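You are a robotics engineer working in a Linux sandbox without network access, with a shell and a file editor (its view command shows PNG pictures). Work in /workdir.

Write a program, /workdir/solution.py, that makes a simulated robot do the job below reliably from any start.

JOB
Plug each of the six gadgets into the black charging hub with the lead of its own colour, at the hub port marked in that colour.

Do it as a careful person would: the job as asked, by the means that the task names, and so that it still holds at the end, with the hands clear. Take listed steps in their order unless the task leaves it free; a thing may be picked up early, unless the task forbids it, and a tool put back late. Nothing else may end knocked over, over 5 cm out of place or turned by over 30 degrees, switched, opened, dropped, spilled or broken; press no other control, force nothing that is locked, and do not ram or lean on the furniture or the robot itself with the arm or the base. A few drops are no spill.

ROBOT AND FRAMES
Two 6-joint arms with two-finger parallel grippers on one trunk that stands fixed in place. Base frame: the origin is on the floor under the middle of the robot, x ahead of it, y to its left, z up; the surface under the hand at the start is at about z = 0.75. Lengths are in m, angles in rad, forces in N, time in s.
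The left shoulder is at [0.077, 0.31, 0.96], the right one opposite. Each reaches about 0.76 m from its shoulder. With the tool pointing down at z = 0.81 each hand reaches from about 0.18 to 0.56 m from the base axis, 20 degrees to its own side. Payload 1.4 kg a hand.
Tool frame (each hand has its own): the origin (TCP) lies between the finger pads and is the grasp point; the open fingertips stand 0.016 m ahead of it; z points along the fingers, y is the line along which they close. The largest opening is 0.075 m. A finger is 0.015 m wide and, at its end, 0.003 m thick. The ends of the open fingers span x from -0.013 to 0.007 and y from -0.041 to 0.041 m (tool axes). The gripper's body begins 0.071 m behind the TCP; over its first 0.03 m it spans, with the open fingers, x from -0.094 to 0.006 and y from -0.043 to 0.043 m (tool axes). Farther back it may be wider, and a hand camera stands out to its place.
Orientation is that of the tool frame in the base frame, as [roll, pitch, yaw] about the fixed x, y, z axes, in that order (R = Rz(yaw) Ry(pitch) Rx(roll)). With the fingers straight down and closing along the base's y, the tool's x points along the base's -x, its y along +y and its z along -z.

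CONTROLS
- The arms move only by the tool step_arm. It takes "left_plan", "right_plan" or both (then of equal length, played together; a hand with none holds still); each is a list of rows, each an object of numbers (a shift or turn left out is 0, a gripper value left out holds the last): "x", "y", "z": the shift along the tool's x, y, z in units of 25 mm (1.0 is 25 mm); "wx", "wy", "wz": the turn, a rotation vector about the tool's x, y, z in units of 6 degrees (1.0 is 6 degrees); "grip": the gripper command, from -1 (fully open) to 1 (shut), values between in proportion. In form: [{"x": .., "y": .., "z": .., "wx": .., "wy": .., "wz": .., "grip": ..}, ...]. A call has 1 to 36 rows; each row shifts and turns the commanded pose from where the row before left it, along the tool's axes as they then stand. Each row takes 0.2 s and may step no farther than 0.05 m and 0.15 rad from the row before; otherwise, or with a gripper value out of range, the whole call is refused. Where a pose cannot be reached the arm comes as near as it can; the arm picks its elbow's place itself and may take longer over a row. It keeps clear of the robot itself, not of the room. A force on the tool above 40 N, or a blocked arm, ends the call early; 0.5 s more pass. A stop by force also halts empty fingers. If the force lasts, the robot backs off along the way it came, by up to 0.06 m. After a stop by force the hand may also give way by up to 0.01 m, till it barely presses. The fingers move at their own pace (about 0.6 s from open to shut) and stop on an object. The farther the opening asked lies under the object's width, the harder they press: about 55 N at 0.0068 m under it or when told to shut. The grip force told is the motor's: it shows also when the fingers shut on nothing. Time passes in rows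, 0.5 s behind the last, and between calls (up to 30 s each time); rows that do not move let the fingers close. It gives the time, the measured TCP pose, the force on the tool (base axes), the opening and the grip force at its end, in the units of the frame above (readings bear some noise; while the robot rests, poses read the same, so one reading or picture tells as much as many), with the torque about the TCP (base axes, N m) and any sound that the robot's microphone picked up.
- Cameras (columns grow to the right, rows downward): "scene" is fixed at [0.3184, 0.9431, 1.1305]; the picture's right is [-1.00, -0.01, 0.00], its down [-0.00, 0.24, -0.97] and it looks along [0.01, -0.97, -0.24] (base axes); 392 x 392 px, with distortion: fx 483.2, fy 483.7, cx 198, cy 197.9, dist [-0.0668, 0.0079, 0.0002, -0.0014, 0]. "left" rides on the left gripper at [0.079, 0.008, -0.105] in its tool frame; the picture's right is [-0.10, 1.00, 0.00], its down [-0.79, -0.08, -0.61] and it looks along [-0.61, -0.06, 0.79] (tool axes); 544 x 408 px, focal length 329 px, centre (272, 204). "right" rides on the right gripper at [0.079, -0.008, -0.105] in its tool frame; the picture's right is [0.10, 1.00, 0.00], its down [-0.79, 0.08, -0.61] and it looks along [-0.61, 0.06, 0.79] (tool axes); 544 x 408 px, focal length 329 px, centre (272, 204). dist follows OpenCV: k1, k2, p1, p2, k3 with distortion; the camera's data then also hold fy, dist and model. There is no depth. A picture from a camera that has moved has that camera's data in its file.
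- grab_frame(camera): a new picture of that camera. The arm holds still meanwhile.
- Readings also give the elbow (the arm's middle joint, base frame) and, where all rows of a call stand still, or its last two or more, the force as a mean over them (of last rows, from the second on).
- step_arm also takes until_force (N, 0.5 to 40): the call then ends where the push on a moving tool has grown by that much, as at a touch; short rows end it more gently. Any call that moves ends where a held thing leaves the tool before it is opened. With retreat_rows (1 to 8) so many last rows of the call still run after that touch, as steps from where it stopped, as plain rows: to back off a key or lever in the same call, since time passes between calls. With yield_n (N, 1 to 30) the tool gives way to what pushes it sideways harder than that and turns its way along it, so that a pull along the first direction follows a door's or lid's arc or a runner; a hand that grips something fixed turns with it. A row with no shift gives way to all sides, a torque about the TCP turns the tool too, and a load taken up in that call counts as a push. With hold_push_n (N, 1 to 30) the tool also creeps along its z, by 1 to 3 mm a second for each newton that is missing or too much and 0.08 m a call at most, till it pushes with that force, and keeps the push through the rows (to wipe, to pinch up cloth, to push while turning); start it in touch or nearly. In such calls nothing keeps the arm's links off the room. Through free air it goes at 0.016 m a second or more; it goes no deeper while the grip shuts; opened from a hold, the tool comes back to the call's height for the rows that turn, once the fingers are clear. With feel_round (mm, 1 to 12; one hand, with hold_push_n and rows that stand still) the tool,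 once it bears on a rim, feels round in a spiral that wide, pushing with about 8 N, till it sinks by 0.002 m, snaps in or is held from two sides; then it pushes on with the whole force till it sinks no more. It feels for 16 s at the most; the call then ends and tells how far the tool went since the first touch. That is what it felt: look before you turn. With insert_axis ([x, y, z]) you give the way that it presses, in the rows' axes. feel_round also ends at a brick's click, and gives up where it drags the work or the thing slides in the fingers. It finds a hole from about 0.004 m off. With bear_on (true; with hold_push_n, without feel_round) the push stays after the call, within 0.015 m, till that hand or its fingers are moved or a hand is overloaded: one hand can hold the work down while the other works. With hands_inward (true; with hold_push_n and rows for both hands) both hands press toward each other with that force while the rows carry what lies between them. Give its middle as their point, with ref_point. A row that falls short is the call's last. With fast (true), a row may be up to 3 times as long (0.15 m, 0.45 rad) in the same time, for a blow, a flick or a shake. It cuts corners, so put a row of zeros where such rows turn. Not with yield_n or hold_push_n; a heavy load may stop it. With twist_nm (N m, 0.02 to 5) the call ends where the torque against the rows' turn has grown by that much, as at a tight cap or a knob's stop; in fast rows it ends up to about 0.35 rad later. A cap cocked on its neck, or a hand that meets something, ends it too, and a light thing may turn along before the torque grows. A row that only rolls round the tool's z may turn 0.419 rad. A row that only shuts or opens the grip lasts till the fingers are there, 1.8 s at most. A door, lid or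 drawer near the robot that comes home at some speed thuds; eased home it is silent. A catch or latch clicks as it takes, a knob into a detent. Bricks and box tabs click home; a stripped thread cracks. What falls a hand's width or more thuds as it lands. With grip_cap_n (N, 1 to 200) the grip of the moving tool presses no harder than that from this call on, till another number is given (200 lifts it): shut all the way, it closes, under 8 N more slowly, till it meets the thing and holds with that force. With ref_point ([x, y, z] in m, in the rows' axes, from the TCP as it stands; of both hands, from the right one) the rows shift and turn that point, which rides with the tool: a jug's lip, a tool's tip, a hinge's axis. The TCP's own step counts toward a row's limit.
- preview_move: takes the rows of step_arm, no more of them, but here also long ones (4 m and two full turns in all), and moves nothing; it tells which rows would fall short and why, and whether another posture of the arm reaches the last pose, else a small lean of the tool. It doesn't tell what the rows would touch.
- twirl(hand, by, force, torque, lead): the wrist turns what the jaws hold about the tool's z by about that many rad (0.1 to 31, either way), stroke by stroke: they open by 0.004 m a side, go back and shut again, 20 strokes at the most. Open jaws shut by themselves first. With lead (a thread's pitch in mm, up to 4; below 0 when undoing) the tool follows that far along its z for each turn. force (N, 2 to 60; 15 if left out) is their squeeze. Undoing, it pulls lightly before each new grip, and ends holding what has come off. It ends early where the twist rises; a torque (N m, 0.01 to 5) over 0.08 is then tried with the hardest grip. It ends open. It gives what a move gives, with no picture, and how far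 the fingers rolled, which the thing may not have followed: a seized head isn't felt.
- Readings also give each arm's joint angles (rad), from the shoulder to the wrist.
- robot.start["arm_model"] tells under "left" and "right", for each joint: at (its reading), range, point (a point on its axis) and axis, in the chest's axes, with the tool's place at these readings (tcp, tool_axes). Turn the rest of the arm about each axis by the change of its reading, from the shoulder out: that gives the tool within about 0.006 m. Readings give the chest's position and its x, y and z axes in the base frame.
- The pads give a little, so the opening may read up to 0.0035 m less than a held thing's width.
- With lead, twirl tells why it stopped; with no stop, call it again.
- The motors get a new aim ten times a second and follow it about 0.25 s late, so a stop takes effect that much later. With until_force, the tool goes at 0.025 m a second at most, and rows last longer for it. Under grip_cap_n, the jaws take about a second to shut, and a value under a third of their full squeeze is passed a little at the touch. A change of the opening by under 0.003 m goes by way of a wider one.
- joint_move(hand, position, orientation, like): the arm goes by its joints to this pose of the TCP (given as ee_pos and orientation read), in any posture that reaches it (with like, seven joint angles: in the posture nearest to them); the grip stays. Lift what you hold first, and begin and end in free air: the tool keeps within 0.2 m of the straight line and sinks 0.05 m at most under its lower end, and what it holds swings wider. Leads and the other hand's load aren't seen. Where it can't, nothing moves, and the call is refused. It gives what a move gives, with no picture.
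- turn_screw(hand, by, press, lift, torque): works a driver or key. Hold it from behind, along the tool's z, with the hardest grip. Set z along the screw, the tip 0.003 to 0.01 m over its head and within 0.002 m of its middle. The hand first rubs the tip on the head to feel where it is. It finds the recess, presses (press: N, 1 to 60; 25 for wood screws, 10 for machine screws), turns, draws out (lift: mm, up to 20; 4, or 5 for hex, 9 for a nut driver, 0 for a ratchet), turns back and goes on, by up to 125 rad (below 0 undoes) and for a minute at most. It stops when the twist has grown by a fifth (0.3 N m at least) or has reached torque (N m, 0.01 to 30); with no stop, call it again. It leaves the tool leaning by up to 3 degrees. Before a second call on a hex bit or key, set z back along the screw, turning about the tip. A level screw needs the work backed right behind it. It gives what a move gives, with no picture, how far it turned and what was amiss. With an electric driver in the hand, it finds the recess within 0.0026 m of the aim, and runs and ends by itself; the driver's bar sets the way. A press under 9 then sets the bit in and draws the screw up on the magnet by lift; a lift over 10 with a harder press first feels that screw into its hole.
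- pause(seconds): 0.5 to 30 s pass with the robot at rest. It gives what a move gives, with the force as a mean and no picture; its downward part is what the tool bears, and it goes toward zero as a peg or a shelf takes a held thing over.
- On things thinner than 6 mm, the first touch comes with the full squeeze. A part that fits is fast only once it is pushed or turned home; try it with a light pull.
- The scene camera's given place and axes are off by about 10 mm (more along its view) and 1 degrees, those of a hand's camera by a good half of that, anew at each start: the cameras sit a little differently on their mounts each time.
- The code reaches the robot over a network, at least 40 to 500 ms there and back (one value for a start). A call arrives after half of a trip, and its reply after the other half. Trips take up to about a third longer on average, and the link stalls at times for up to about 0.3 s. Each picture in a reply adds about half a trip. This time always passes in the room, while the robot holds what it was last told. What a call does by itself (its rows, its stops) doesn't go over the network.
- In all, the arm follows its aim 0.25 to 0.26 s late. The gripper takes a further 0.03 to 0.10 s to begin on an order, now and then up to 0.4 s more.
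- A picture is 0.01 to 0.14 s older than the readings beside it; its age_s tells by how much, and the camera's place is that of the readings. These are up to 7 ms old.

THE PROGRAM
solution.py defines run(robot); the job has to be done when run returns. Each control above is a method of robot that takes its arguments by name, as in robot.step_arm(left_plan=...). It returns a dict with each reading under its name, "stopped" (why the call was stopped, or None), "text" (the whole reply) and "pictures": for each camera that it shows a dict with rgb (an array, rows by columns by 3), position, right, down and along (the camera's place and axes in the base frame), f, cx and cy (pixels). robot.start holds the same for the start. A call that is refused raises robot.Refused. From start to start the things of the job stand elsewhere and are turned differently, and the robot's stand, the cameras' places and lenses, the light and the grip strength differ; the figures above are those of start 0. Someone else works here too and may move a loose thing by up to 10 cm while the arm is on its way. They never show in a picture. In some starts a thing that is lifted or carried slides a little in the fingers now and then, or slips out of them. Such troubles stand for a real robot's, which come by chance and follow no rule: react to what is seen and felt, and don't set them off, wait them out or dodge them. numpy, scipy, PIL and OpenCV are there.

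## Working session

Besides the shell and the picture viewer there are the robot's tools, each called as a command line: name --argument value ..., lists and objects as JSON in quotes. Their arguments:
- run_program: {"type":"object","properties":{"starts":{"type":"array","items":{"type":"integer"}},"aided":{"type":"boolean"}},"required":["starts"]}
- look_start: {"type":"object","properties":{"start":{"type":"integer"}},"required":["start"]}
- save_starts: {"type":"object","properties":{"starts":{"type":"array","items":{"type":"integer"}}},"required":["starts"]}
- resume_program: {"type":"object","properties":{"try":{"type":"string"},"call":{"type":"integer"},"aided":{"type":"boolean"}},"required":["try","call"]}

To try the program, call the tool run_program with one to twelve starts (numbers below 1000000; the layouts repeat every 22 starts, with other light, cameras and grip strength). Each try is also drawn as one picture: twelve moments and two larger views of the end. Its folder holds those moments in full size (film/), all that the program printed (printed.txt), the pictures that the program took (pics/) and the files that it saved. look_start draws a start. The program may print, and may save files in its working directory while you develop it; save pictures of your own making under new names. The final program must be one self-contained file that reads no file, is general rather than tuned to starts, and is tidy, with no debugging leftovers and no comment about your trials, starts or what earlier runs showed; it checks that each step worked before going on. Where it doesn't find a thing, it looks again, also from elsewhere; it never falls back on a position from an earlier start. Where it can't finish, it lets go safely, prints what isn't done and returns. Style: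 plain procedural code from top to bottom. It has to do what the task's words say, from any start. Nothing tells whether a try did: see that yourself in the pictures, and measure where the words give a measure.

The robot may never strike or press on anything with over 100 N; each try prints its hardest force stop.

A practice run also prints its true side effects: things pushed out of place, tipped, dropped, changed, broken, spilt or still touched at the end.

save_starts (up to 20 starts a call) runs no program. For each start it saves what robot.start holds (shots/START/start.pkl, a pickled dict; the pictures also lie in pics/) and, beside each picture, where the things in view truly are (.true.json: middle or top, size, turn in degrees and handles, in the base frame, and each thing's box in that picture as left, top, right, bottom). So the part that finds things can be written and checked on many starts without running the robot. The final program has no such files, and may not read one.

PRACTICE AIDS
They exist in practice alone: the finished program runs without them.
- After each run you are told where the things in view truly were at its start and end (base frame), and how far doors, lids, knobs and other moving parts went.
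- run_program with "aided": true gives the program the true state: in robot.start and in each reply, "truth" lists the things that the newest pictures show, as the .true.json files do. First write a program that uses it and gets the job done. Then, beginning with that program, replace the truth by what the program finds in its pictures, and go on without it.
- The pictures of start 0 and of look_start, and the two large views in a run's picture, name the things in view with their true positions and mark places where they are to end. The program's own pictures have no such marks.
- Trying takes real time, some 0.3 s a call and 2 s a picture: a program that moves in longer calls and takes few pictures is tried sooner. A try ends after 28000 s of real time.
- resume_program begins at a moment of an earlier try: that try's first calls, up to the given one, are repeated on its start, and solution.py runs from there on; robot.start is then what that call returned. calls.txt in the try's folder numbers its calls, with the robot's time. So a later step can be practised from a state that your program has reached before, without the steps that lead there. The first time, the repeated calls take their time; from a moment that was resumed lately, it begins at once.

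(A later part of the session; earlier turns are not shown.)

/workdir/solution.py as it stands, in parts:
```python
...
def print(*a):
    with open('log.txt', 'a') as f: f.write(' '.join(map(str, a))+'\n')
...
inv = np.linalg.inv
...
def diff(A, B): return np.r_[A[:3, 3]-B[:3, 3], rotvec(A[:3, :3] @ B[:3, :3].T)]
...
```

View /workdir/v/a.png

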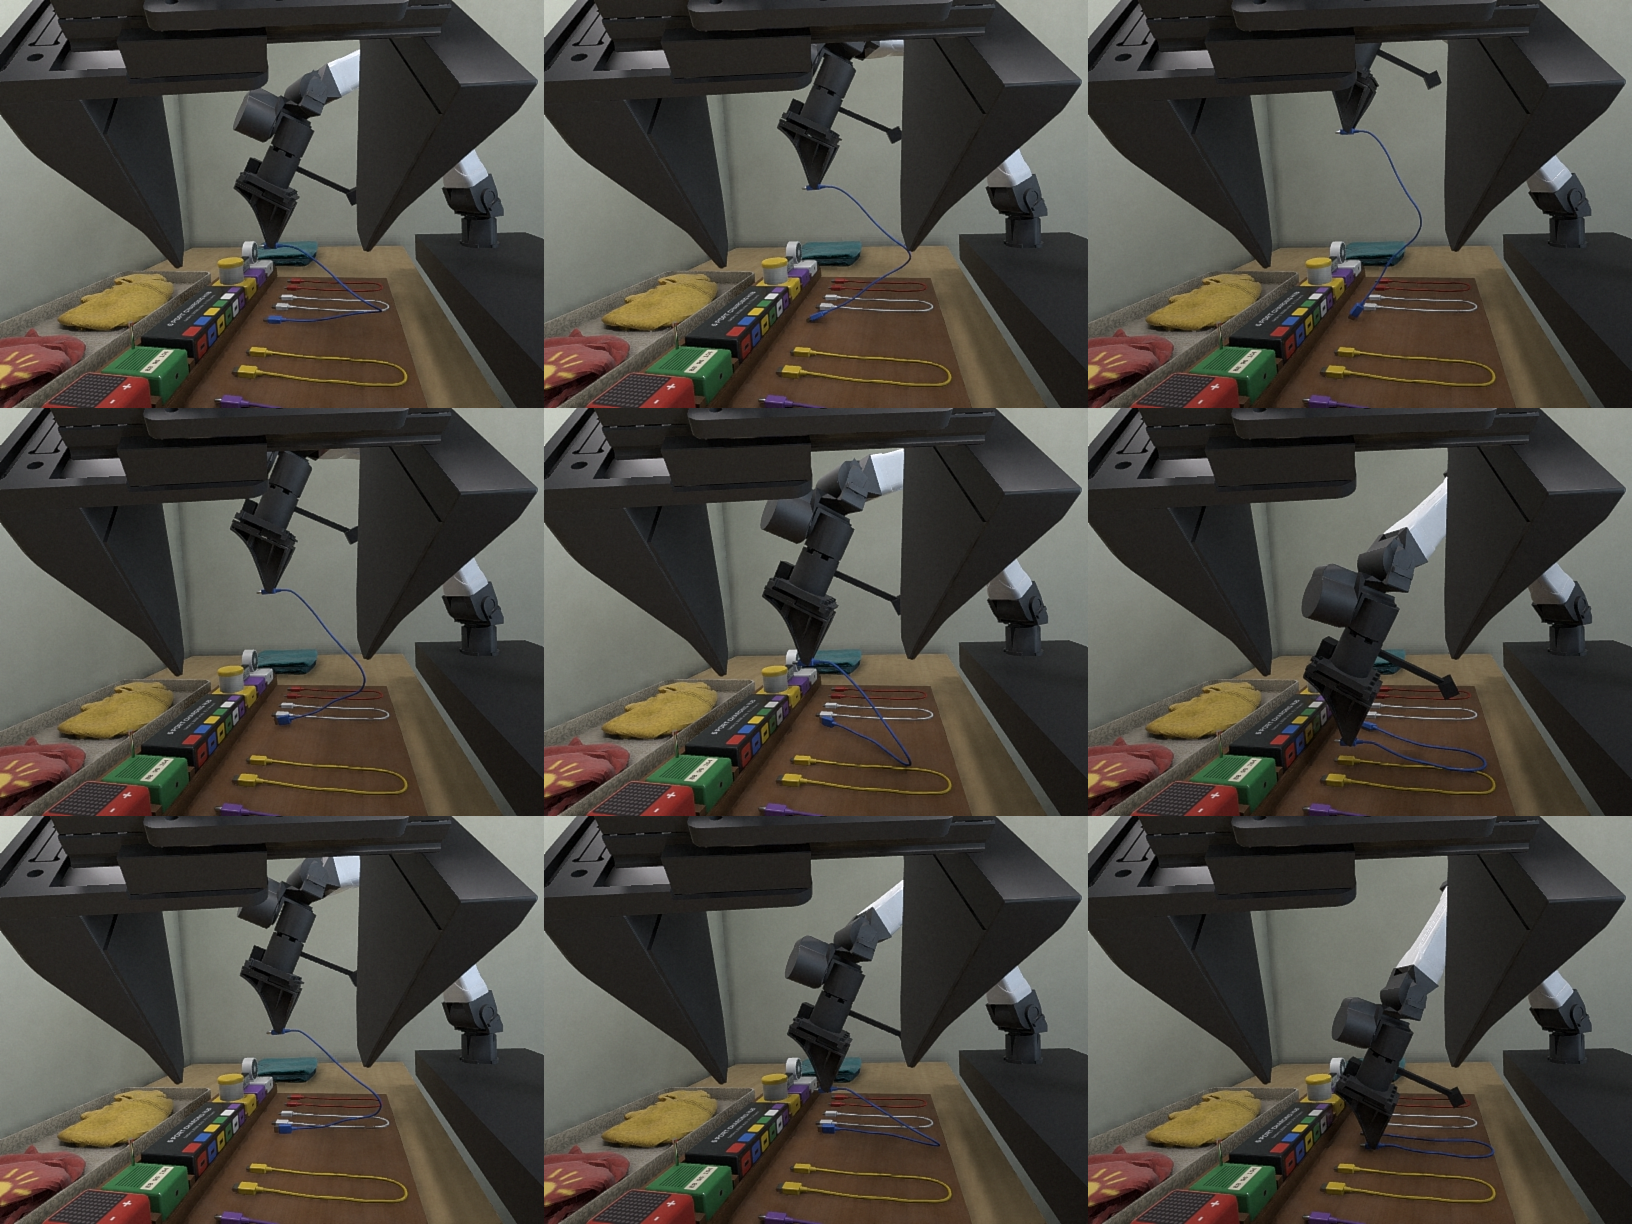

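```bash
mkdir -p /workdir/src && cd /workdir/src && cat > a_base.py <<'EOF'
"""Plug six gadgets into the charging hub, each with the lead and at the port of its colour.

Places are given in the rack's frame: x = 0 in the face that holds the sockets (x points into them),
y along that face, z = 0 on the board. A hand's pose is that of its "grip": the point between the lowest
corners of the fingertips, with x along a plug that it holds. A plug and its socket share one name,
(colour, "hub") or (colour, "gadget").
"""
import functools
import itertools
import math

import cv2
import numpy as np
from numpy.linalg import inv, norm
from scipy import ndimage
from scipy.spatial.transform import Rotation

# Arms
SIDE = {"right": -1, "left": 1}
JOINTS = [0, 1, 3, 4, 5, 6]
STIFFNESS = np.array([80.0, 80, 80, 10, 10, 10])            # N m per rad
FRICTION = np.array([3, 9, 8, 6, 6, 5]) * 1e-3              # rad by which a moving joint trails its aim
BACKLASH = np.array([2.3, 0.5, 0.1, 0.1, 1.0, 0.6]) * 1e-3  # rad by which a link trails its motor
TILT = math.radians(30)                                     # the fingers lean forward by this much
FINGERTIP = (0.007, 0.0, 0.016)                             # the grip's origin in the tool frame
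WIDEST = 0.075

# Plugs and sockets
HUES = {"red": (-20, 12, 0.4), "yellow": (37, 70, 0.5), "green": (85, 175, 0.22),
        "blue": (195, 240, 0.25), "purple": (250, 320, 0.22)}  # lowest and highest hue, least saturation
COLOURS = [*HUES, "white"]
NAMES = [(colour, end) for colour in COLOURS for end in ("hub", "gadget")]
BODY = {"hub": (0.024, 0.016, 0.009), "gadget": (0.024, 0.012, 0.009)}
METAL = 0.009                                               # length of a plug's metal tip
PORT_HEIGHT = 0.038
SEATED = -0.012                                             # x of the middle of a plug that is home
PINCH = 0.010                                               # the grip lies this far behind a plug's middle
CARRY = 0.068                                               # height of the grip on its way across

state = {}    # the robot, its last reply and the estimate
arms = {}     # per hand: commanded pose, joint angles, backlash, sag, camera mount
sockets = {}  # per name: how often the socket has been seen
plugs = {}    # per name: the pose at which the plug was last seen or left
seated = set()


# ---------------------------------------------------------------- geometry

def frame(place=(0, 0, 0), turn=(0, 0, 0)):
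    pose = np.eye(4)
    pose[:3, :3] = cv2.Rodrigues(np.array(turn, float))[0]
    pose[:3, 3] = place
    return pose


def level(x, y, z, yaw=0.0, dip=0.0):
    """A pose that heads along yaw and dips its nose by dip."""
    return frame((x, y, z), (0, 0, yaw)) @ frame(turn=(0, dip, 0))


def heading(pose):
    return math.atan2(pose[1, 0], pose[0, 0])


def carried(pose, points):
    return np.asarray(points) @ pose[:3, :3].T + pose[:3, 3]


def gap(goal, pose):
    """Shift and rotation vector from pose to goal."""
    return np.r_[goal[:3, 3] - pose[:3, 3], Rotation.from_matrix(goal[:3, :3] @ pose[:3, :3].T).as_rotvec()]


def from_axes(place, axes):
    return frame(place, Rotation.from_matrix(np.array(axes).T).as_rotvec())


GRIP = frame(FINGERTIP, (0, TILT - math.pi, 0))


# ---------------------------------------------------------------- the estimate of arms and rack

def start_estimate():
    """Set up one Gaussian estimate of each arm's errors, the rack's pose and the sockets' places."""
    parts = {"rack": ([0.5, 0.765, 0], [0.1, 0.015, 0.15])}
    for hand in SIDE:
        parts[hand, "zero"] = ([0] * 6, [0.015] * 3 + [0.05] * 3)
        parts[hand, "wobble"] = ([0] * 6, [1e-6] * 6)
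        parts[hand, "flex"] = ([0, 0.03, 0, 0, 0, 0], [0.02] * 3 + [0.05] * 3)
        parts[hand, "base"] = ([0] * 6, [0.01, 0.005, 0.005, 0.005, 0.005, 0.001])
        parts[hand, "camera"] = ([0] * 6, [0.007] * 3 + [0.009] * 3)
    for name in NAMES:
        parts[name] = ([0, 0, PORT_HEIGHT], [0.0004, 0.5, 0.0002])
    ends = np.cumsum([len(mean) for mean, _ in parts.values()])
    state["slot"] = {key: slice(end - len(parts[key][0]), end) for key, end in zip(parts, ends)}
    state["mean"] = np.concatenate([mean for mean, _ in parts.values()]).astype(float)
    state["cov"] = np.diag(np.concatenate([spread for _, spread in parts.values()]) ** 2)


def value(key, mean=None):
    return (state["mean"] if mean is None else mean)[state["slot"][key]]


def correct(misfit, prior=None, rounds=3):
    """Iterated Kalman step. misfit(mean) is in units of its noise; large entries count less."""
    before, cov = prior or (state["mean"], state["cov"])
    mean = state["mean"]
    for _ in range(rounds):
        error = misfit(mean)
        slope = np.array([misfit(mean + step) - error for step in 1e-6 * np.eye(len(mean))]).T * 1e6
        surprise = error + slope @ (before - mean)
        noise = np.ones(len(error))
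        for _ in range(5):
            gain = np.linalg.solve(slope @ cov @ slope.T + np.diag(noise), slope @ cov).T
            noise = 1 + ((surprise - slope @ gain @ surprise) / 2) ** 2
        mean = before - gain @ surprise
    cov = cov - gain @ slope @ cov
    state["mean"], state["cov"] = mean, (cov + cov.T) / 2


def doubt(key, spread, forget=False):
    """Let a part of the estimate drift by spread; with forget it begins again from zero."""
    slot = state["slot"][key]
    if forget:
        state["mean"][slot] = state["cov"][slot] = state["cov"][:, slot] = 0
    state["cov"][slot, slot] += np.diag(np.square(spread))


# ---------------------------------------------------------------- arm model

def forward(hand, angles):
    """Tool pose in the base frame and its Jacobian, as the motors reckon them."""
    model = state["robot"].start["arm_model"][hand]
    pose, points, axes = arms[hand]["chest"], [], []
    for joint, angle in zip(JOINTS, angles):
        point, axis = np.array(model["point"][joint]), np.array(model["axis"][joint])
        points.append(carried(pose, point))
        axes.append(pose[:3, :3] @ axis)
        step = frame(turn=axis * (angle - model["at"][joint]))
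        step[:3, 3] = point - step[:3, :3] @ point
        pose = pose @ step
    pose = pose @ arms[hand]["tool"]
    return pose, np.hstack([np.cross(axes, pose[:3, 3] - np.array(points)), axes]).T


def rack_pose(mean=None):
    x, z, yaw = value("rack", mean)
    return frame((x, 0, z), (0, 0, yaw))


def link_angles(hand):
    return arms[hand]["angles"] - arms[hand]["play"]


def grip_pose(hand, angles=None, mean=None):
    """Where the grip truly is at these link angles (by default the present ones)."""
    angles = link_angles(hand) if angles is None else angles
    droop = -value((hand, "flex"), mean) * forward(hand, angles)[1][2]
    tool = forward(hand, angles + value((hand, "zero"), mean) + value((hand, "wobble"), mean) + droop)[0]
    return frame(*value((hand, "base"), mean).reshape(2, 3)) @ inv(rack_pose(mean)) @ tool @ GRIP


def solve(hand, goal, pose_at, angles):
    """The angles at which pose_at(angles) is goal (base frame), and whether the arm has room there."""
    for _ in range(25):
        error = gap(goal, pose_at(angles))
        if norm(error) < 1e-5:
            break
        jacobian = forward(hand, angles)[1]
        step = np.linalg.solve(jacobian.T @ jacobian + 1e-5 * np.eye(6), jacobian.T @ error)
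        angles = angles + step / max(1, norm(step) / 0.4)
    low, high = np.array(state["robot"].start["arm_model"][hand]["range"])[JOINTS].T
    return angles, norm(error) < 1e-3 and angles[2] > 0.5 and min(*(angles - low), *(high - angles)) > 0.08


def angles_for(hand, goal):
    rack = rack_pose()
    return solve(hand, rack @ goal, lambda angles: rack @ grip_pose(hand, angles), np.array([0, 0.6, 1.9, 0.1, 1.57, 0]))


def reaches(hand, *goals):
    return all(angles_for(hand, goal)[1] for goal in goals)


# ---------------------------------------------------------------- moving

def read_pose(hand):
    reply = state["reply"]
    return frame(reply[hand + "_ee_pos"], Rotation.from_euler("xyz", reply[hand + "_orientation"]).as_rotvec())


def start_arms():
    start = state["reply"] = state["robot"].start
    for hand in SIDE:
        model = start["arm_model"][hand]
        arms[hand] = {"chest": from_axes(start["chest position"], start["chest axes"]),
                      "tool": from_axes(model["tcp"], model["tool_axes"]),
                      "aim": read_pose(hand), "angles": np.array(model["at"])[JOINTS],
                      "play": np.zeros(6), "sag": np.zeros(6)}


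def drive(hand, aims, opening=None, stride=0.04):
    """Lead the commanded tool pose through aims. Tells whether the arm went unhindered."""
    arm, rows = arms[hand], []
    for aim in aims:
        first, way = arm["aim"], gap(aim, arm["aim"])
        count = max(1, math.ceil(max(norm(way[:3]), norm(way[3:]) * 0.3) / stride))
        for part in np.arange(1, count + 1) / count:
            pose = frame(turn=way[3:] * part) @ first
            pose[:3, 3] = first[:3, 3] + way[:3] * part
            step = gap(inv(arm["aim"]) @ pose, np.eye(4)) / np.repeat([0.025, math.radians(6)], 3)
            rows.append(dict(zip(("x", "y", "z", "wx", "wy", "wz"), step.tolist())))
            arm["aim"] = pose
    if opening is not None:
        rows[0]["grip"] = 1 - 2 * opening / WIDEST
    for first in range(0, len(rows), 36):
        reply = state["reply"] = state["robot"].step_arm(**{hand + "_plan": rows[first:first + 36]})
        hindered = bool(reply["stopped"]) or "out of reach" in reply["text"]
        if hindered:
            arm["aim"] = read_pose(hand)
            break
    angles = np.array(reply[hand + "_joint angles"])[JOINTS]
    angles = solve(hand, read_pose(hand), lambda at: forward(hand, at)[0], angles)[0]
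    arm["play"] = np.clip(arm["play"] + angles - arm["angles"], -BACKLASH, BACKLASH)
    arm["angles"] = angles
    return not hindered


def move(hand, *goals, opening=None, stride=0.04, push=0.0, touching=False):
    """Take the grip through goals, allowing for the joints' friction and sag, and for a push along x."""
    arm, aims, angles = arms[hand], [], link_angles(hand)
    for goal in goals:
        before, (angles, has_room) = angles, angles_for(hand, goal)
        if norm(gap(goal, grip_pose(hand, angles))) > 0.01:
            return False
        way = np.clip((angles - before) / 0.002, -1, 1)
        motors = angles + way * BACKLASH
        load = forward(hand, angles)[1][:3].T @ rack_pose()[:3, 0] * push / STIFFNESS
        aims.append(forward(hand, motors + way * FRICTION + arm["sag"] + load)[0])
    free = drive(hand, aims, opening, stride)
    if free and not touching:
        arm["sag"] += 0.3 * np.clip(motors - arm["angles"], -0.02, 0.02)
    return free


def set_jaws(hand, opening):
    drive(hand, [arms[hand]["aim"]], opening)
    return state["reply"][hand + "_grip_width"]


def park(hand):
    move(hand, inv(rack_pose()) @ level(0.34, 0.42 * SIDE[hand], 0.97))


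def travel(hand, goal, opening=None):
    """Clear the other hand away, then go up, across and down to goal."""
    if state.get("working", hand) != hand:
        park(state["working"])
    state["working"] = hand
    way = [frame((0, 0, CARRY - pose[2, 3])) @ pose for pose in (grip_pose(hand), goal) if pose[2, 3] < CARRY - 0.008]
    return move(hand, *way, goal, opening=opening)


EOF
cat > b_see.py <<'EOF'
# ---------------------------------------------------------------- pictures

def look(hand):
    """Take a picture and keep with it all that tells where it was taken from."""
    picture = state["robot"].grab_frame(camera=hand)["pictures"][hand]
    camera = from_axes(picture["position"], [picture["right"], picture["down"], picture["along"]])
    rgb = cv2.GaussianBlur(np.asarray(picture["rgb"], np.float32) / 255, (0, 0), 0.7)
    return {"hand": hand, "rgb": rgb, "angles": link_angles(hand), "mount": inv(read_pose(hand) @ GRIP) @ camera,
            "f": picture["f"], "centre": np.array([picture["cx"], picture["cy"]]) - 0.5}


def mount_pose(view, mean=None):
    return view["mount"] @ frame(*value((view["hand"], "camera"), mean).reshape(2, 3))


def camera_pose(view, mean=None):
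    return grip_pose(view["hand"], view["angles"], mean) @ mount_pose(view, mean)


def project(view, camera, points):
    local = (np.asarray(points) - camera[:3, 3]) @ camera[:3, :3]
    return local[..., :2] / np.maximum(local[..., 2:], 0.01) * view["f"] + view["centre"]


def sample(image, pixels):
    return cv2.remap(image.astype(np.float32), pixels.astype(np.float32), None, cv2.INTER_LINEAR)


def lattice(middle, across, down, columns, rows):
    """Points of a plane, so many steps to either side of its middle."""
    row, column = np.mgrid[-rows:rows + 1, -columns:columns + 1]
    return np.array(middle) + column[..., None] * np.array(across) + row[..., None] * np.array(down)


def disc(size):
    return cv2.getStructuringElement(cv2.MORPH_ELLIPSE, (size, size))


def colour_mask(rgb, colour):
    hue, saturation, brightness = cv2.split(cv2.cvtColor(rgb, cv2.COLOR_RGB2HSV))
    if colour == "white":
        return (saturation < 0.25) & (brightness > 0.27)
    low, high, least = HUES[colour]
    return ((hue - low) % 360 < high - low) & (saturation > least) & (brightness > 0.08)


def colour_strength(rgb, colour):
    return rgb.min(2) if colour == "white" else np.ptp(rgb, axis=2)


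# ---------------------------------------------------------------- fingertips and sockets

def fingertip_misfit(view):
    """Find the open fingertips against a light ground; they tell where the camera sits on the hand."""
    tips, pixels = [(0, side * (WIDEST / 2 + 0.0015), 0) for side in (-1, 1)], []
    for tip in tips:
        grid = project(view, view["mount"], lattice(tip, (0, 1e-4, 0), (-0.5e-4, 0, -0.87e-4), 280, 280))
        grey = sample(view["rgb"].mean(2), grid)
        dark, light = np.percentile(grey, [1, 80])
        patches, _ = ndimage.label(grey < (dark + light) / 2)
        if light < 1.6 * dark or not patches[0].any():
            return None
        finger = patches == np.bincount(patches[0][patches[0] > 0]).argmax()
        end = np.flatnonzero(finger.sum(1) > 12).max(initial=0)
        if not 20 < end < 550 or finger[end - 20].sum() > 90:
            return None
        pixels.append(grid[end, round(np.flatnonzero(finger[end - 4]).mean())])
    return lambda mean: (project(view, mount_pose(view, mean), tips) - pixels).ravel() / 0.25


def dark_holes(view):
    """(name, pixel) of each small dark patch that one of the six colours surrounds."""
    found, brightness = [], view["rgb"].max(2)
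    for colour in COLOURS:
        mask = colour_mask(view["rgb"], colour)
        strength = colour_strength(view["rgb"], colour) * mask
        patches, _ = ndimage.label(strength <= 0.62 * cv2.morphologyEx(strength, cv2.MORPH_CLOSE, disc(25)))
        for number, box in enumerate(ndimage.find_objects(patches), 1):
            height, width = patches[box].shape
            box = tuple(slice(max(side.start - 4, 0), side.stop + 4) for side in box)
            hole = (patches[box] == number).astype(np.uint8)
            if not (3 <= height <= 30 and 5 <= width <= 55) or hole.shape != (height + 8, width + 8):
                continue
            ring = cv2.dilate(hole, disc(7)) > cv2.dilate(hole, disc(3))
            dark = np.percentile(brightness[box][hole > 0], 30) < 0.75 * np.median(brightness[box][ring])
            if hole.sum() < max(15, 0.5 * height * width) or mask[box][ring].mean() < 0.93 or not dark:
                continue
            row, column = np.add(ndimage.center_of_mass(hole), (box[0].start, box[1].start))
            beside = mask[round(row), np.clip(np.round(column + width * np.r_[-1.4:-0.8:0.05, 0.8:1.4:0.05]), 0, mask.shape[1] - 1).astype(int)]
            found.append(((colour, "gadget" if beside.mean() > 0.95 else "hub"), np.array([column, row])))
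    return found


def socket_row(view):
    """The largest set of holes, each of another name, that lie on one line across the picture."""
    holes, best = dark_holes(view), {}
    for (_, first), (_, second) in itertools.combinations(holes, 2):
        run, rise = second - first
        if abs(run) > max(25, 2 * abs(rise)):
            row = {name: pixel for name, pixel in holes if abs((pixel - first) @ (rise / run, -1)) < 1.5}
            best = max(best, row, key=len)
    return best if len(best) >= 3 else {}


def match_socket(view, name):
    """Pixel of an empty socket near where it is expected, or None."""
    grid = project(view, camera_pose(view), lattice(value(name), (0, 2e-4, 0), (0, 0, 2e-4), 70, 52))
    if grid.min() < 0 or (grid.max((0, 1)) > view["rgb"].shape[1::-1]).any():
        return None
    strength = colour_strength(sample(view["rgb"], grid), name[0])
    up, across = np.abs(np.mgrid[-27:28, -45:46]) * 0.2
    shapes = [(across > 7.2) | (up > 3.4)] if name[1] == "hub" else [(across > 5.4) | (up > 2.5), np.hypot(across, up) > 3.9]
    fits = [cv2.matchTemplate(strength, cv2.GaussianBlur(shape.astype(np.float32), (0, 0), 3), cv2.TM_CCOEFF_NORMED)
            for shape in shapes]
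    _, fit, _, (column, row) = cv2.minMaxLoc(np.max(fits, axis=0))
    return grid[row + 27, column + 45] if fit > 0.85 and 0 < row < 50 and 0 < column < 50 else None


def socket_misfit(view, seen):
    pixels = np.array(list(seen.values()))
    return lambda mean: (project(view, camera_pose(view, mean), [value(name, mean) for name in seen]) - pixels).ravel() / 0.4


def look_and_correct(hand):
    """Take a picture and let the empty sockets in it correct the estimate."""
    view = look(hand)
    doubt((hand, "wobble"), [0.0008] * 6, forget=True)
    view["empty"] = {name: pixel for name in sockets if (pixel := match_socket(view, name)) is not None}
    if view["empty"]:
        correct(socket_misfit(view, view["empty"]), rounds=1)
    return view


def survey():
    """Look along the rack with each hand: finds the sockets and calibrates arms and cameras on them."""
    prior, misfits = (state["mean"].copy(), state["cov"].copy()), []

    def take_in(misfit):
        misfits.append(misfit)
        correct(lambda mean: np.concatenate([each(mean) for each in misfits]), prior, rounds=2)

    def station(hand, goal):
        if reaches(hand, goal) and travel(hand, goal, opening=0.02):
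            view = look(hand)
            seen = socket_row(view)
            if seen:
                take_in(socket_misfit(view, seen))
                sockets.update({name: sockets.get(name, 0) + 1 for name in seen})

    state["working"] = "left"
    for hand, side in SIDE.items():
        for y, dip in ((0.33, -0.5), (0.2, -0.7), (0.45, -0.6), (0.45, 0.4)):
            travel(hand, inv(rack_pose()) @ level(0.43, side * y, 1.02, 0, dip), opening=WIDEST)
            misfit = fingertip_misfit(look(hand))
            if misfit:
                take_in(misfit)
                break
        for x, y, z in ((-0.14, 0.08, 0.145), (-0.1, -0.04, 0.11), (-0.08, 0.16, 0.1), (-0.08, 0.3, 0.1)):
            station(hand, level(x, side * y, z))
        end = max((side * value(name)[1] for name in sockets), default=0.3) - 0.04
        for x, part, z, yaw, dip in ((-0.04, 1, 0.07, 0, 0), (-0.07, 0.8, 0.09, -0.5, 0), (-0.06, 0.6, 0.14, 0, 0.4),
                                     (-0.04, 0.5, 0.07, 0, 0), (-0.07, 0.3, 0.09, 0.5, 0), (-0.04, 0, 0.07, 0, 0)):
            station(hand, level(x, side * end * part, z, side * yaw, dip))


EOF
cat > dev.py <<'EOF'


# ---- development hooks
import pickle, time
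np.set_printoptions(precision=1, suppress=True, linewidth=220)
LOG = []
def log(*a):
    with open('log.txt', 'a') as f: f.write('%6.1f ' % state['reply']['clock'] + ' '.join(map(str, a)) + '\n')
def truth(name):
    for t in state['reply'].get('truth') or state.get('truth') or []:
        if t['name'] == '%s %s plug' % (name[0], 'usb' if name[1] == 'hub' else 'small'): return t
def tstr(name):
    t = truth(name)
    if not t or 'B' not in state: return '-'
    p = carried(inv(state['B']), t['centre']) * 1e3
    return '(%.1f %.1f %.0f y%.0f t%s h%.0f)' % (*p, t.get('yaw', 0) + 90 - np.degrees(heading(state['B'])), t.get('tilt'), np.diff(t['foot_top_z'])[0] * 1e3)
def hubmid(): return np.mean([value(n)[1] for n in NAMES[::2]])
def pstr(P): return '(%.1f %.1f %.1f y%.1f p%.1f r%.1f)' % (*((P[:3, 3] - [0, hubmid(), 0]) * 1e3), np.degrees(heading(P)), np.degrees(P[2, 0]), np.degrees(P[2, 1]))
def board():
    PY = {'red usb': -.30, 'red small': -.25, 'white small': -.19, 'white usb': -.14, 'blue usb': -.08, 'blue small': -.03, 'yellow small': .03, 'yellow usb': .08, 'purple small': .14, 'purple usb': .19, 'green usb': .25, 'green small': .30}
    A = np.array([[PY[t['name'][:-5]], *t['centre'][:2]] for t in state['robot'].start.get('truth', []) if 'plug' in t['name']])
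    if len(A):
        a, b = np.polyfit(A[:, 0], A[:, 1], 1); c, d = np.polyfit(A[:, 0], A[:, 2], 1)
        state['B'] = level(b, d, 0.764, np.arctan2(-a, c)) @ frame([0.063, 0, 0])
_look = look
def look(hand):
    v = _look(hand); state['calls'] = state.get('calls', 0) + 1
    v['n'] = len(LOG)
    LOG.append(dict({k: x for k, x in v.items() if k != 'rgb'}, mean=state['mean'].copy(), reply={k: x for k, x in state['reply'].items() if k != 'pictures'}, tag=state.get('tag'), call=state['calls'], plugs=dict(plugs), seated=set(seated)))
    return v
MOVES = []
_drive = drive
def drive(hand, aims, opening=None, stride=0.04):
    q0 = arms[hand]['angles'].copy(); state['calls'] = state.get('calls', 0) + 1
    ok = _drive(hand, aims, opening, stride)
    qa = solve(hand, aims[-1], lambda at: forward(hand, at)[0], arms[hand]['angles'])[0]
    MOVES.append(dict(hand=hand, q0=q0, aim=qa, q=arms[hand]['angles'].copy(), n=len(aims), stride=stride, tag=state.get('tag'), sag=arms[hand]['sag'].copy(), ok=ok, pose=grip_pose(hand), t=state['reply']['clock'], F=state['reply'][hand + '_contact_force']))
    extra = [l[:150] for l in state['reply']['text'].split('\n') if 'reach' in l or not l.startswith(('clock', 'left', 'right', 'chest', 'stops so'))]
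    if extra: log('      ', extra)
    return ok
def dump():
    pickle.dump(dict(views=LOG, moves=MOVES, B=state.get('B'), mean=state['mean'], cov=state['cov'], start={k: v for k, v in state['robot'].start.items() if k != 'pictures'}), open('log.pkl', 'wb'))
EOF
cat > t_run.py <<'EOF'
def run(robot):
    state['robot'] = robot; start_arms(); start_estimate(); board()
    try:
        t=time.process_time(); survey()
        log('cpu',time.process_time()-t,list(sockets.values()))
        log('y',np.array([value(n)[1]-hubmid() for n in NAMES])*1e3)
        log('x',np.array([value(n)[0] for n in NAMES])*1e3)
        if 'B' in state: log('rack',gap(rack_pose()@frame((0,hubmid(),0)),state['B'])*1e3)
        for h in ('left','right'):
            for y in (0.02,0.1,0.16,0.08):
                g=level(-0.06,SIDE[h]*y,0.068); travel(h,g); a=grip_pose(h); v=look_and_correct(h)
                log(h,len(v['empty']),'servo',gap(g,a)*1e3,'innov',gap(grip_pose(h),a)*1e3,'sag',arms[h]['sag']*1e3)
    finally: dump()
EOF
cd /workdir; cat src/a_base.py src/b_see.py src/dev.py src/t_run.py > solution.py; python3 -c "
import solution as s, numpy as np, lib1
print(lib1.tool([0,0,0],0,30)@s.GRIP)"
```

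```text
[[ 1.      0.     -0.      0.0019]
 [ 0.      1.      0.      0.    ]
 [-0.      0.      1.     -0.0174]
 [ 0.      0.      0.      1.    ]]
```

run_program --starts '[9,15,16]' --aided true

```text
start 9: the program ran to its end; ended at 77 s after 63 calls; force stops 0; side effects: none; picture: runs/015_start9/film.png
truly, at the start (base frame, m): blue lead middle [0.343, 0.038, 0.766]; blue usb plug middle [0.457, 0.016, 0.768], turned -89.0 degrees; blue small plug middle [0.456, 0.066, 0.768], turned -89.0 degrees; red lead middle [0.348, -0.182, 0.766]; red usb plug middle [0.463, -0.204, 0.768], turned -89.0 degrees; red small plug middle [0.46, -0.154, 0.768], turned -89.0 degrees; green lead middle [0.335, 0.368, 0.766]; green usb plug middle [0.45, 0.346, 0.768], turned -89.0 degrees; green small plug middle [0.449, 0.396, 0.768], turned -89.0 degrees; yellow lead middle [0.34, 0.148, 0.766]; yellow usb plug middle [0.454, 0.176, 0.768], turned -89.0 degrees; yellow small plug middle [0.454, 0.126, 0.768], turned -89.0 degrees; purple lead middle [0.337, 0.258, 0.766]; purple usb plug middle [0.451, 0.286, 0.768], turned -89.0 degrees; purple small plug middle [0.452, 0.236, 0.768], turned -89.0 degrees; white lead middle [0.345, -0.072, 0.766]
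truly, at the end (base frame, m): blue lead middle [0.343, 0.038, 0.766]; blue usb plug middle [0.457, 0.016, 0.768], turned -89.0 degrees; blue small plug middle [0.456, 0.066, 0.768], turned -89.0 degrees; red lead middle [0.348, -0.182, 0.766]; red usb plug middle [0.463, -0.204, 0.768], turned -89.0 degrees; red small plug middle [0.46, -0.154, 0.768], turned -89.0 degrees; green lead middle [0.335, 0.368, 0.766]; green usb plug middle [0.45, 0.346, 0.768], turned -89.0 degrees; green small plug middle [0.449, 0.396, 0.768], turned -89.0 degrees; yellow lead middle [0.34, 0.148, 0.766]; yellow usb plug middle [0.454, 0.176, 0.768], turned -89.0 degrees; yellow small plug middle [0.454, 0.126, 0.768], turned -89.0 degrees; purple lead middle [0.337, 0.258, 0.766]; purple usb plug middle [0.451, 0.286, 0.768], turned -89.0 degrees; purple small plug middle [0.452, 0.236, 0.768], turned -89.0 degrees; white lead middle [0.345, -0.072, 0.766]

start 15: the program ran to its end; ended at 76 s after 63 calls; force stops 0; side effects: none; picture: runs/015_start15/film.png
truly, at the start (base frame, m): blue lead middle [0.366, -0.108, 0.766]; blue usb plug middle [0.479, -0.138, 0.768], turned -93.0 degrees; blue small plug middle [0.481, -0.088, 0.768], turned -93.0 degrees; red lead middle [0.355, -0.328, 0.766]; red usb plug middle [0.469, -0.358, 0.768], turned -93.0 degrees; red small plug middle [0.47, -0.308, 0.768], turned -93.0 degrees; green lead middle [0.381, 0.222, 0.766]; green usb plug middle [0.493, 0.192, 0.768], turned -93.0 degrees; green small plug middle [0.496, 0.242, 0.768], turned -93.0 degrees; yellow lead middle [0.37, 0.002, 0.766]; yellow usb plug middle [0.486, 0.022, 0.768], turned -93.0 degrees; yellow small plug middle [0.482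, -0.028, 0.768], turned -93.0 degrees; purple lead middle [0.375, 0.112, 0.766]; purple usb plug middle [0.491, 0.132, 0.768], turned -93.0 degrees; purple small plug middle [0.489, 0.082, 0.768], turned -93.0 degrees; white lead middle [0.36, -0.218, 0.766]
truly, at the end (base frame, m): blue lead middle [0.366, -0.108, 0.766]; blue usb plug middle [0.479, -0.138, 0.768], turned -93.0 degrees; blue small plug middle [0.481, -0.088, 0.768], turned -93.0 degrees; red lead middle [0.355, -0.328, 0.766]; red usb plug middle [0.469, -0.358, 0.768], turned -93.0 degrees; red small plug middle [0.47, -0.308, 0.768], turned -93.0 degrees; green lead middle [0.381, 0.222, 0.766]; green usb plug middle [0.493, 0.192, 0.768], turned -93.0 degrees; green small plug middle [0.496, 0.242, 0.768], turned -93.0 degrees; yellow lead middle [0.37, 0.002, 0.766]; yellow usb plug middle [0.486, 0.022, 0.768], turned -93.0 degrees; yellow small plug middle [0.482, -0.028, 0.768], turned -93.0 degrees; purple lead middle [0.375, 0.112, 0.766]; purple usb plug middle [0.491, 0.132, 0.768], turned -93.0 degrees; purple small plug middle [0.489, 0.082, 0.768], turned -93.0 degrees; white lead middle [0.36, -0.218, 0.766]

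start 16: the program ran to its end; ended at 75 s after 63 calls; force stops 0; side effects: none; picture: runs/015_start16/film.png
truly, at the start (base frame, m): blue lead middle [0.294, 0.09, 0.766]; blue usb plug middle [0.407, 0.059, 0.768], turned -93.0 degrees; blue small plug middle [0.41, 0.109, 0.768], turned -93.0 degrees; red lead middle [0.283, -0.13, 0.766]; red usb plug middle [0.396, -0.161, 0.768], turned -93.0 degrees; red small plug middle [0.397, -0.111, 0.768], turned -93.0 degrees; green lead middle [0.312, 0.42, 0.766]; green usb plug middle [0.424, 0.389, 0.768], turned -93.0 degrees; green small plug middle [0.427, 0.439, 0.768], turned -93.0 degrees; yellow lead middle [0.3, 0.2, 0.766]; yellow usb plug middle [0.416, 0.219, 0.768], turned -93.0 degrees; yellow small plug middle [0.412, 0.169, 0.768], turned -93.0 degrees; purple lead middle [0.306, 0.31, 0.766]; purple usb plug middle [0.421, 0.329, 0.768], turned -93.0 degrees; purple small plug middle [0.419, 0.279, 0.768], turned -93.0 degrees; white lead middle [0.289, -0.02, 0.766]
truly, at the end (base frame, m): blue lead middle [0.294, 0.09, 0.766]; blue usb plug middle [0.407, 0.059, 0.768], turned -93.0 degrees; blue small plug middle [0.41, 0.109, 0.768], turned -93.0 degrees; red lead middle [0.283, -0.13, 0.766]; red usb plug middle [0.396, -0.161, 0.768], turned -93.0 degrees; red small plug middle [0.397, -0.111, 0.768], turned -93.0 degrees; green lead middle [0.312, 0.42, 0.766]; green usb plug middle [0.424, 0.389, 0.768], turned -93.0 degrees; green small plug middle [0.427, 0.439, 0.768], turned -93.0 degrees; yellow lead middle [0.3, 0.2, 0.766]; yellow usb plug middle [0.416, 0.219, 0.768], turned -93.0 degrees; yellow small plug middle [0.412, 0.169, 0.768],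 turned -93.0 degrees; purple lead middle [0.306, 0.31, 0.766]; purple usb plug middle [0.421, 0.329, 0.768], turned -93.0 degrees; purple small plug middle [0.419, 0.279, 0.768], turned -93.0 degrees; white lead middle [0.289, -0.02, 0.766]
```

```bash
cd /workdir; cat runs/015*/log.txt
```

```text
  59.4 cpu 17.818244992 [8, 10, 9, 13, 11, 13, 7, 11, 13, 8, 1, 7]
  59.4 y [  83.   226.1   16.7 -150.6  -16.5  150.9   49.7  301.2  -82.9 -225.8  -50.  -301.2]
  59.4 x [-0.1  0.  -0.2 -0.  -0.1  0.1 -0.   0.   0.1 -0.   0.2  0.1]
  59.4 rack [-15.9  -5.5  -9.5   0.    0.   -7.2]
  61.7 left 6 servo [ 1.5 -1.9  0.  -5.9 -4.9  5. ] innov [-0.4 -0.3 -0.1  0.1  0.6 -0.8] sag [ 0.7 -4.9  8.1 -4.8 -0.9  1.1]
  63.0 left 5 servo [ 3.1 -1.1  2.7 -0.4 -4.3  0.4] innov [ 0.6  1.3  0.3  0.2 -0.9  3.8] sag [ 0.6 -3.9  3.2 -2.2 -0.5  1. ]
  64.3 left 4 servo [ 1.3 -0.5 -0.1  2.6 -1.2 -3.8] innov [-0.2 -1.1 -0.1 -0.2 -0.  -3.2] sag [ 1.  -2.6  1.3 -2.  -0.1 -0.1]
  65.7 left 4 servo [ 0.6 -0.4 -0.4  2.9  5.6  2.5] innov [ 0.  -0.   0.1 -0.2 -0.3  0.2] sag [ 1.1 -0.2 -2.8  1.8  0.3  0.7]
  71.6 right 3 servo [-1.4 -2.7 -0.4 -7.8 12.9  3.2] innov [ 0.   0.3  0.3  0.6 -0.7  0.5] sag [-4.2  4.1 -8.1  6.3 -2.9 -1.5]
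  73.0 right 3 servo [ 0.3  2.8 -0.9  3.3 -2.7 -3.9] innov [-0.3 -0.  -0.3 -0.4  0.9  0.2] sag [-2.7  5.7 -9.1  5.3 -2.1  1.1]
  74.3 right 5 servo [-0.1  1.7 -2.2  1.6 -7.8 -2.4] innov [ 0.1 -0.3  0.   0.2  0.2 -0.6] sag [-1.1  6.1 -5.9 -0.3 -0.5  3. ]
  75.7 right 2 servo [-0.3 -1.3  1.6  2.6 -0.9  1.6] innov [ 0.2  0.1  0.3  0.2 -1.1  0.2] sag [-2.   3.6 -3.8 -0.9 -1.5  1.9]
  58.8 cpu 17.822714212999998 [12, 13, 11, 15, 8, 13, 8, 9, 9, 8, 5, 3]
  58.8 y [  82.5  224.6   16.5 -150.1  -16.5  149.8   49.5  299.1  -82.5 -225.2  -49.5 -300.1]
  58.8 x [-0.1  0.  -0.   0.   0.   0.1 -0.  -0.  -0.   0.   0.  -0. ]
  58.8 rack [ 5.   2.  -9.4  0.   0.  -2.4]
  61.1 left 5 servo [ 0.6 -0.7 -0.3 -4.7  1.3  2.3] innov [-0.1  0.2 -0.1  0.9  0.5 -0.3] sag [-2.4  0.  -2.   1.5 -5.2 -2.1]
  62.4 left 5 servo [-1.   0.1 -0.4  5.   0.8  2.2] innov [ 0.2 -0.2  0.2 -0.6 -0.6 -0. ] sag [-1.4  0.2 -1.9  2.5 -3.4 -1.2]
  63.6 left 6 servo [ 0.6  1.3  0.7  2.4 -1.8 -1.1] innov [ 0.   0.1 -0.   0.3  0.   0.2] sag [-2.1 -0.4 -1.9  2.5 -3.1 -2.6]
  65.0 left 5 servo [-0.8  0.5 -0.3  3.6 -4.2  1.8] innov [-0.1 -0.3 -0.  -0.6  0.1 -0.4] sag [-1.3 -1.3  0.3  0.9 -1.1 -2. ]
  70.6 right 5 servo [ -2.3  -4.1   0.6 -10.6   4.7  -3.4] innov [ 0.2  0.1  0.2  0.2 -0.5 -0.3] sag [ 0.2  1.  -4.   4.3 -0.5  0.1]
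  72.0 right 4 servo [ 0.8 -2.9  0.4 -1.3 -1.   1.3] innov [-0.3  0.2 -0.4 -0.5  1.2  0.6] sag [-1.9 -0.4 -2.2  3.2 -1.  -2.5]
  73.3 right 2 servo [ 0.8 -1.5 -0.4 -0.6 -0.1  0.5] innov [-0.1 -0.2 -0.  -0.2  0.3 -0.2] sag [-3.3 -0.3 -1.8  2.3 -1.6 -4.1]
  74.7 right 3 servo [-0.  -0.7  0.9 -0.5 -0.4  1.8] innov [ 0.1 -0.   0.1  0.4 -0.2 -0.3] sag [-3.7 -1.4 -1.3  2.6 -1.8 -5. ]
  59.8 cpu 17.766158092 [11, 13, 13, 12, 12, 15, 8, 15, 9, 9, 8, 5]
  59.8 y [  82.4  225.    16.4 -149.7  -16.5  150.    49.3  299.6  -82.3 -224.6  -49.4 -299.6]
  59.8 x [-0.1  0.  -0.1  0.   0.   0.2 -0.1  0.1 -0.1  0.1 -0.1  0.1]
  59.8 rack [ -9.9  -0.5 -11.5   0.    0.    2.4]
  62.1 left 7 servo [ 0.8 -0.   1.8 -2.  -6.3  0.1] innov [-0.4 -0.4 -0.3  0.   0.7 -1.2] sag [-0.9 -3.   3.2  0.4  0.7  0.2]
  63.6 left 7 servo [ 3.  -1.8 -0.1 -0.8  0.7  1.5] innov [ 0.4  0.1  0.2 -0.1 -0.8  0.8] sag [-1.1  0.6 -2.3  2.4  0.6  0.6]
  64.8 left 5 servo [ 1.  -3.  -1.1 -2.1  0.4 -1.1] innov [ 0.1  0.2  0.2 -0.1 -0.5  0.7] sag [ 0.5  3.3 -4.6  2.2  0.6  2. ]
  66.3 left 7 servo [-0.4  0.1  0.6 -1.5  3.1  1.5] innov [-0.  -0.5  0.1 -0.4 -0.4 -1.2] sag [ 0.2  2.9 -5.2  3.8 -0.2  2.6]
  72.4 right 5 servo [-0.9 -0.7 -1.  -6.5  7.5 -4. ] innov [-0.1  0.4  0.1  0.4 -0.1  1.1] sag [ 1.9  4.3 -9.4  9.3  0.   2.1]
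  74.0 right 5 servo [ 2.   0.1  1.1 -1.7 -3.4 -1.1] innov [ 0.2 -0.3 -0.1 -0.6 -0.4 -0.6] sag [  1.7   5.1 -11.9  10.3   0.9   1.7]
  75.4 right 2 servo [-0.2  1.5  0.9  1.  -5.5  1.4] innov [ 0.  -0.6 -0.3 -0.1  1.1 -1.8] sag [  2.9   3.8 -10.6   8.8   1.6   2.3]
  76.8 right 4 servo [-0.4 -2.   0.7  1.6 -0.2  4. ] innov [-0.4  1.2  0.1  1.2  0.   3.1] sag [ 1.5  1.7 -7.8  7.3  0.   0.1]
```

```bash
cd /workdir; cat > e1.py <<'EOF'
import pickle, numpy as np, sys, glob
np.set_printoptions(precision=1, suppress=True, linewidth=220)
for f in sorted(glob.glob('runs/015*/log.pkl')):
    D=pickle.load(open(f,'rb'))
    for h in ('left','right'):
        M=[m for m in D['moves'] if m['hand']==h and m['ok']]
        d=np.array([m['q']-m['q0'] for m in M])*1e3; e=np.array([m['aim']-m['q'] for m in M])*1e3
        o=''
        for j in range(6):
            p=e[d[:,j]>15,j]; n=e[d[:,j]<-15,j]
            mad=lambda a:1.48*np.median(np.abs(a-np.median(a)))
            o+=' | %5.1f±%.1f %5.1f±%.1f'%(np.median(p),mad(p),np.median(n),mad(n))
        print(f[5:16],h[0],o)
for a,b in zip(d,e): print(a.round(0),b)
EOF
python3 e1.py
```

```text
015_start15 l  |   2.5±2.8  -2.8±2.2 |   3.5±7.5  -9.0±4.3 |   3.3±8.8  -2.8±18.9 |   6.6±4.0  -8.6±8.4 |   1.4±3.6  -5.4±4.5 |   2.8±1.9  -4.6±4.1
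015_start15 r  |   0.3±1.2  -5.0±3.9 |   7.1±4.2  -3.1±3.8 |   0.1±8.3  -9.2±10.7 |  10.7±9.3  -3.1±11.5 |   1.9±2.6  -5.7±3.6 |   1.4±3.1  -2.7±1.7
015_start16 l  |   1.5±1.2  -4.0±4.4 |   6.0±2.6  -7.9±3.8 |   7.2±1.8  -6.8±6.2 |   8.1±2.7  -4.7±4.3 |   1.9±3.8  -7.1±2.9 |  -0.3±2.0  -5.9±3.0
015_start16 r  |   2.2±1.8  -2.2±5.7 |   5.4±0.7  -8.3±3.3 |   5.0±6.3  -7.0±2.3 |   4.3±3.4  -5.5±1.9 |   3.3±3.9  -6.0±5.2 |   2.7±4.1  -4.1±4.0
015_start9/ l  |   2.4±1.9  -1.7±4.2 |   6.4±6.1  -6.9±10.6 |   9.1±5.3  -1.7±4.8 |   6.6±4.9  -4.5±3.7 |   3.4±1.1  -5.3±1.8 |   2.8±2.7  -3.2±2.7
015_start9/ r  |   2.5±1.9   1.5±3.4 |   7.6±2.5  -3.2±4.0 |   2.3±5.0  -9.7±6.3 |  10.0±1.9  -0.8±9.9 |   2.8±2.4  -3.2±3.9 |   2.4±2.8  -2.6±3.3
[ -879.  -637.   802. -1192.  -108.  -819.] [  2.1  -1.5  15.9 -21.2   1.4   2.9]
[ 848.  524. -301.  387.  456.  722.] [  5.    7.4 -10.5  10.3   1.2   4.1]
[ 150.  427. -462.   72.   36.   90.] [3.2 1.  0.7 4.1 4.5 1.9]
[-493. -286.  505. -340. -234. -470.] [ 0.9 -4.3  5.8 -7.5 -9.  -5.5]
[-385.  -82.  114.  -57. -193. -342.] [-3.5 -0.7  2.7 -8.8 -6.  -3.3]
[ 356.  265. -243.  -15.  176.  313.] [ 0.5  8.1 -0.5 -0.3  5.2  0.4]
[  54. -101.   77.   24. -222. -393.] [ 3.2 -8.1  1.8  8.7 -3.4 -1.9]
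[   47.   470. -1021.   960.   118.   545.] [ 2.5  7.7 -7.4  4.9  2.5  3. ]
[  84. -243.  749. -867.  194.   19.] [  0.2 -10.5   5.5  -1.3   0.7  -2. ]
[ 133.   66. -217.  388.  222.  632.] [ 1.2  6.1 -9.8 12.1  3.2  2.8]
[  15.  111.  -97. -213. -161. -498.] [  0.1  10.5 -15.8   4.6 -11.5  -7.9]
[-1164.  -958.   671.   250.  -555. -1023.] [ 6.6 -0.3 -6.8 10.5 -0.7  3.6]
[1145.  835. -450. -360.  546. 1004.] [  5.3  17.6 -23.9  13.3   7.9   9.9]
[-163. -153.  262. -135.  -71. -144.] [-1.8 -2.  -9.7  6.5 -3.  -4. ]
[-144.  -77.  122.  -67.  -65. -129.] [ 2.8 -8.3  0.5 -0.8 -3.  -1.3]
[ 197.  121. -195.  107.   94.  176.] [ 1.3  5.7 -9.5 10.   2.5 -0.1]
```

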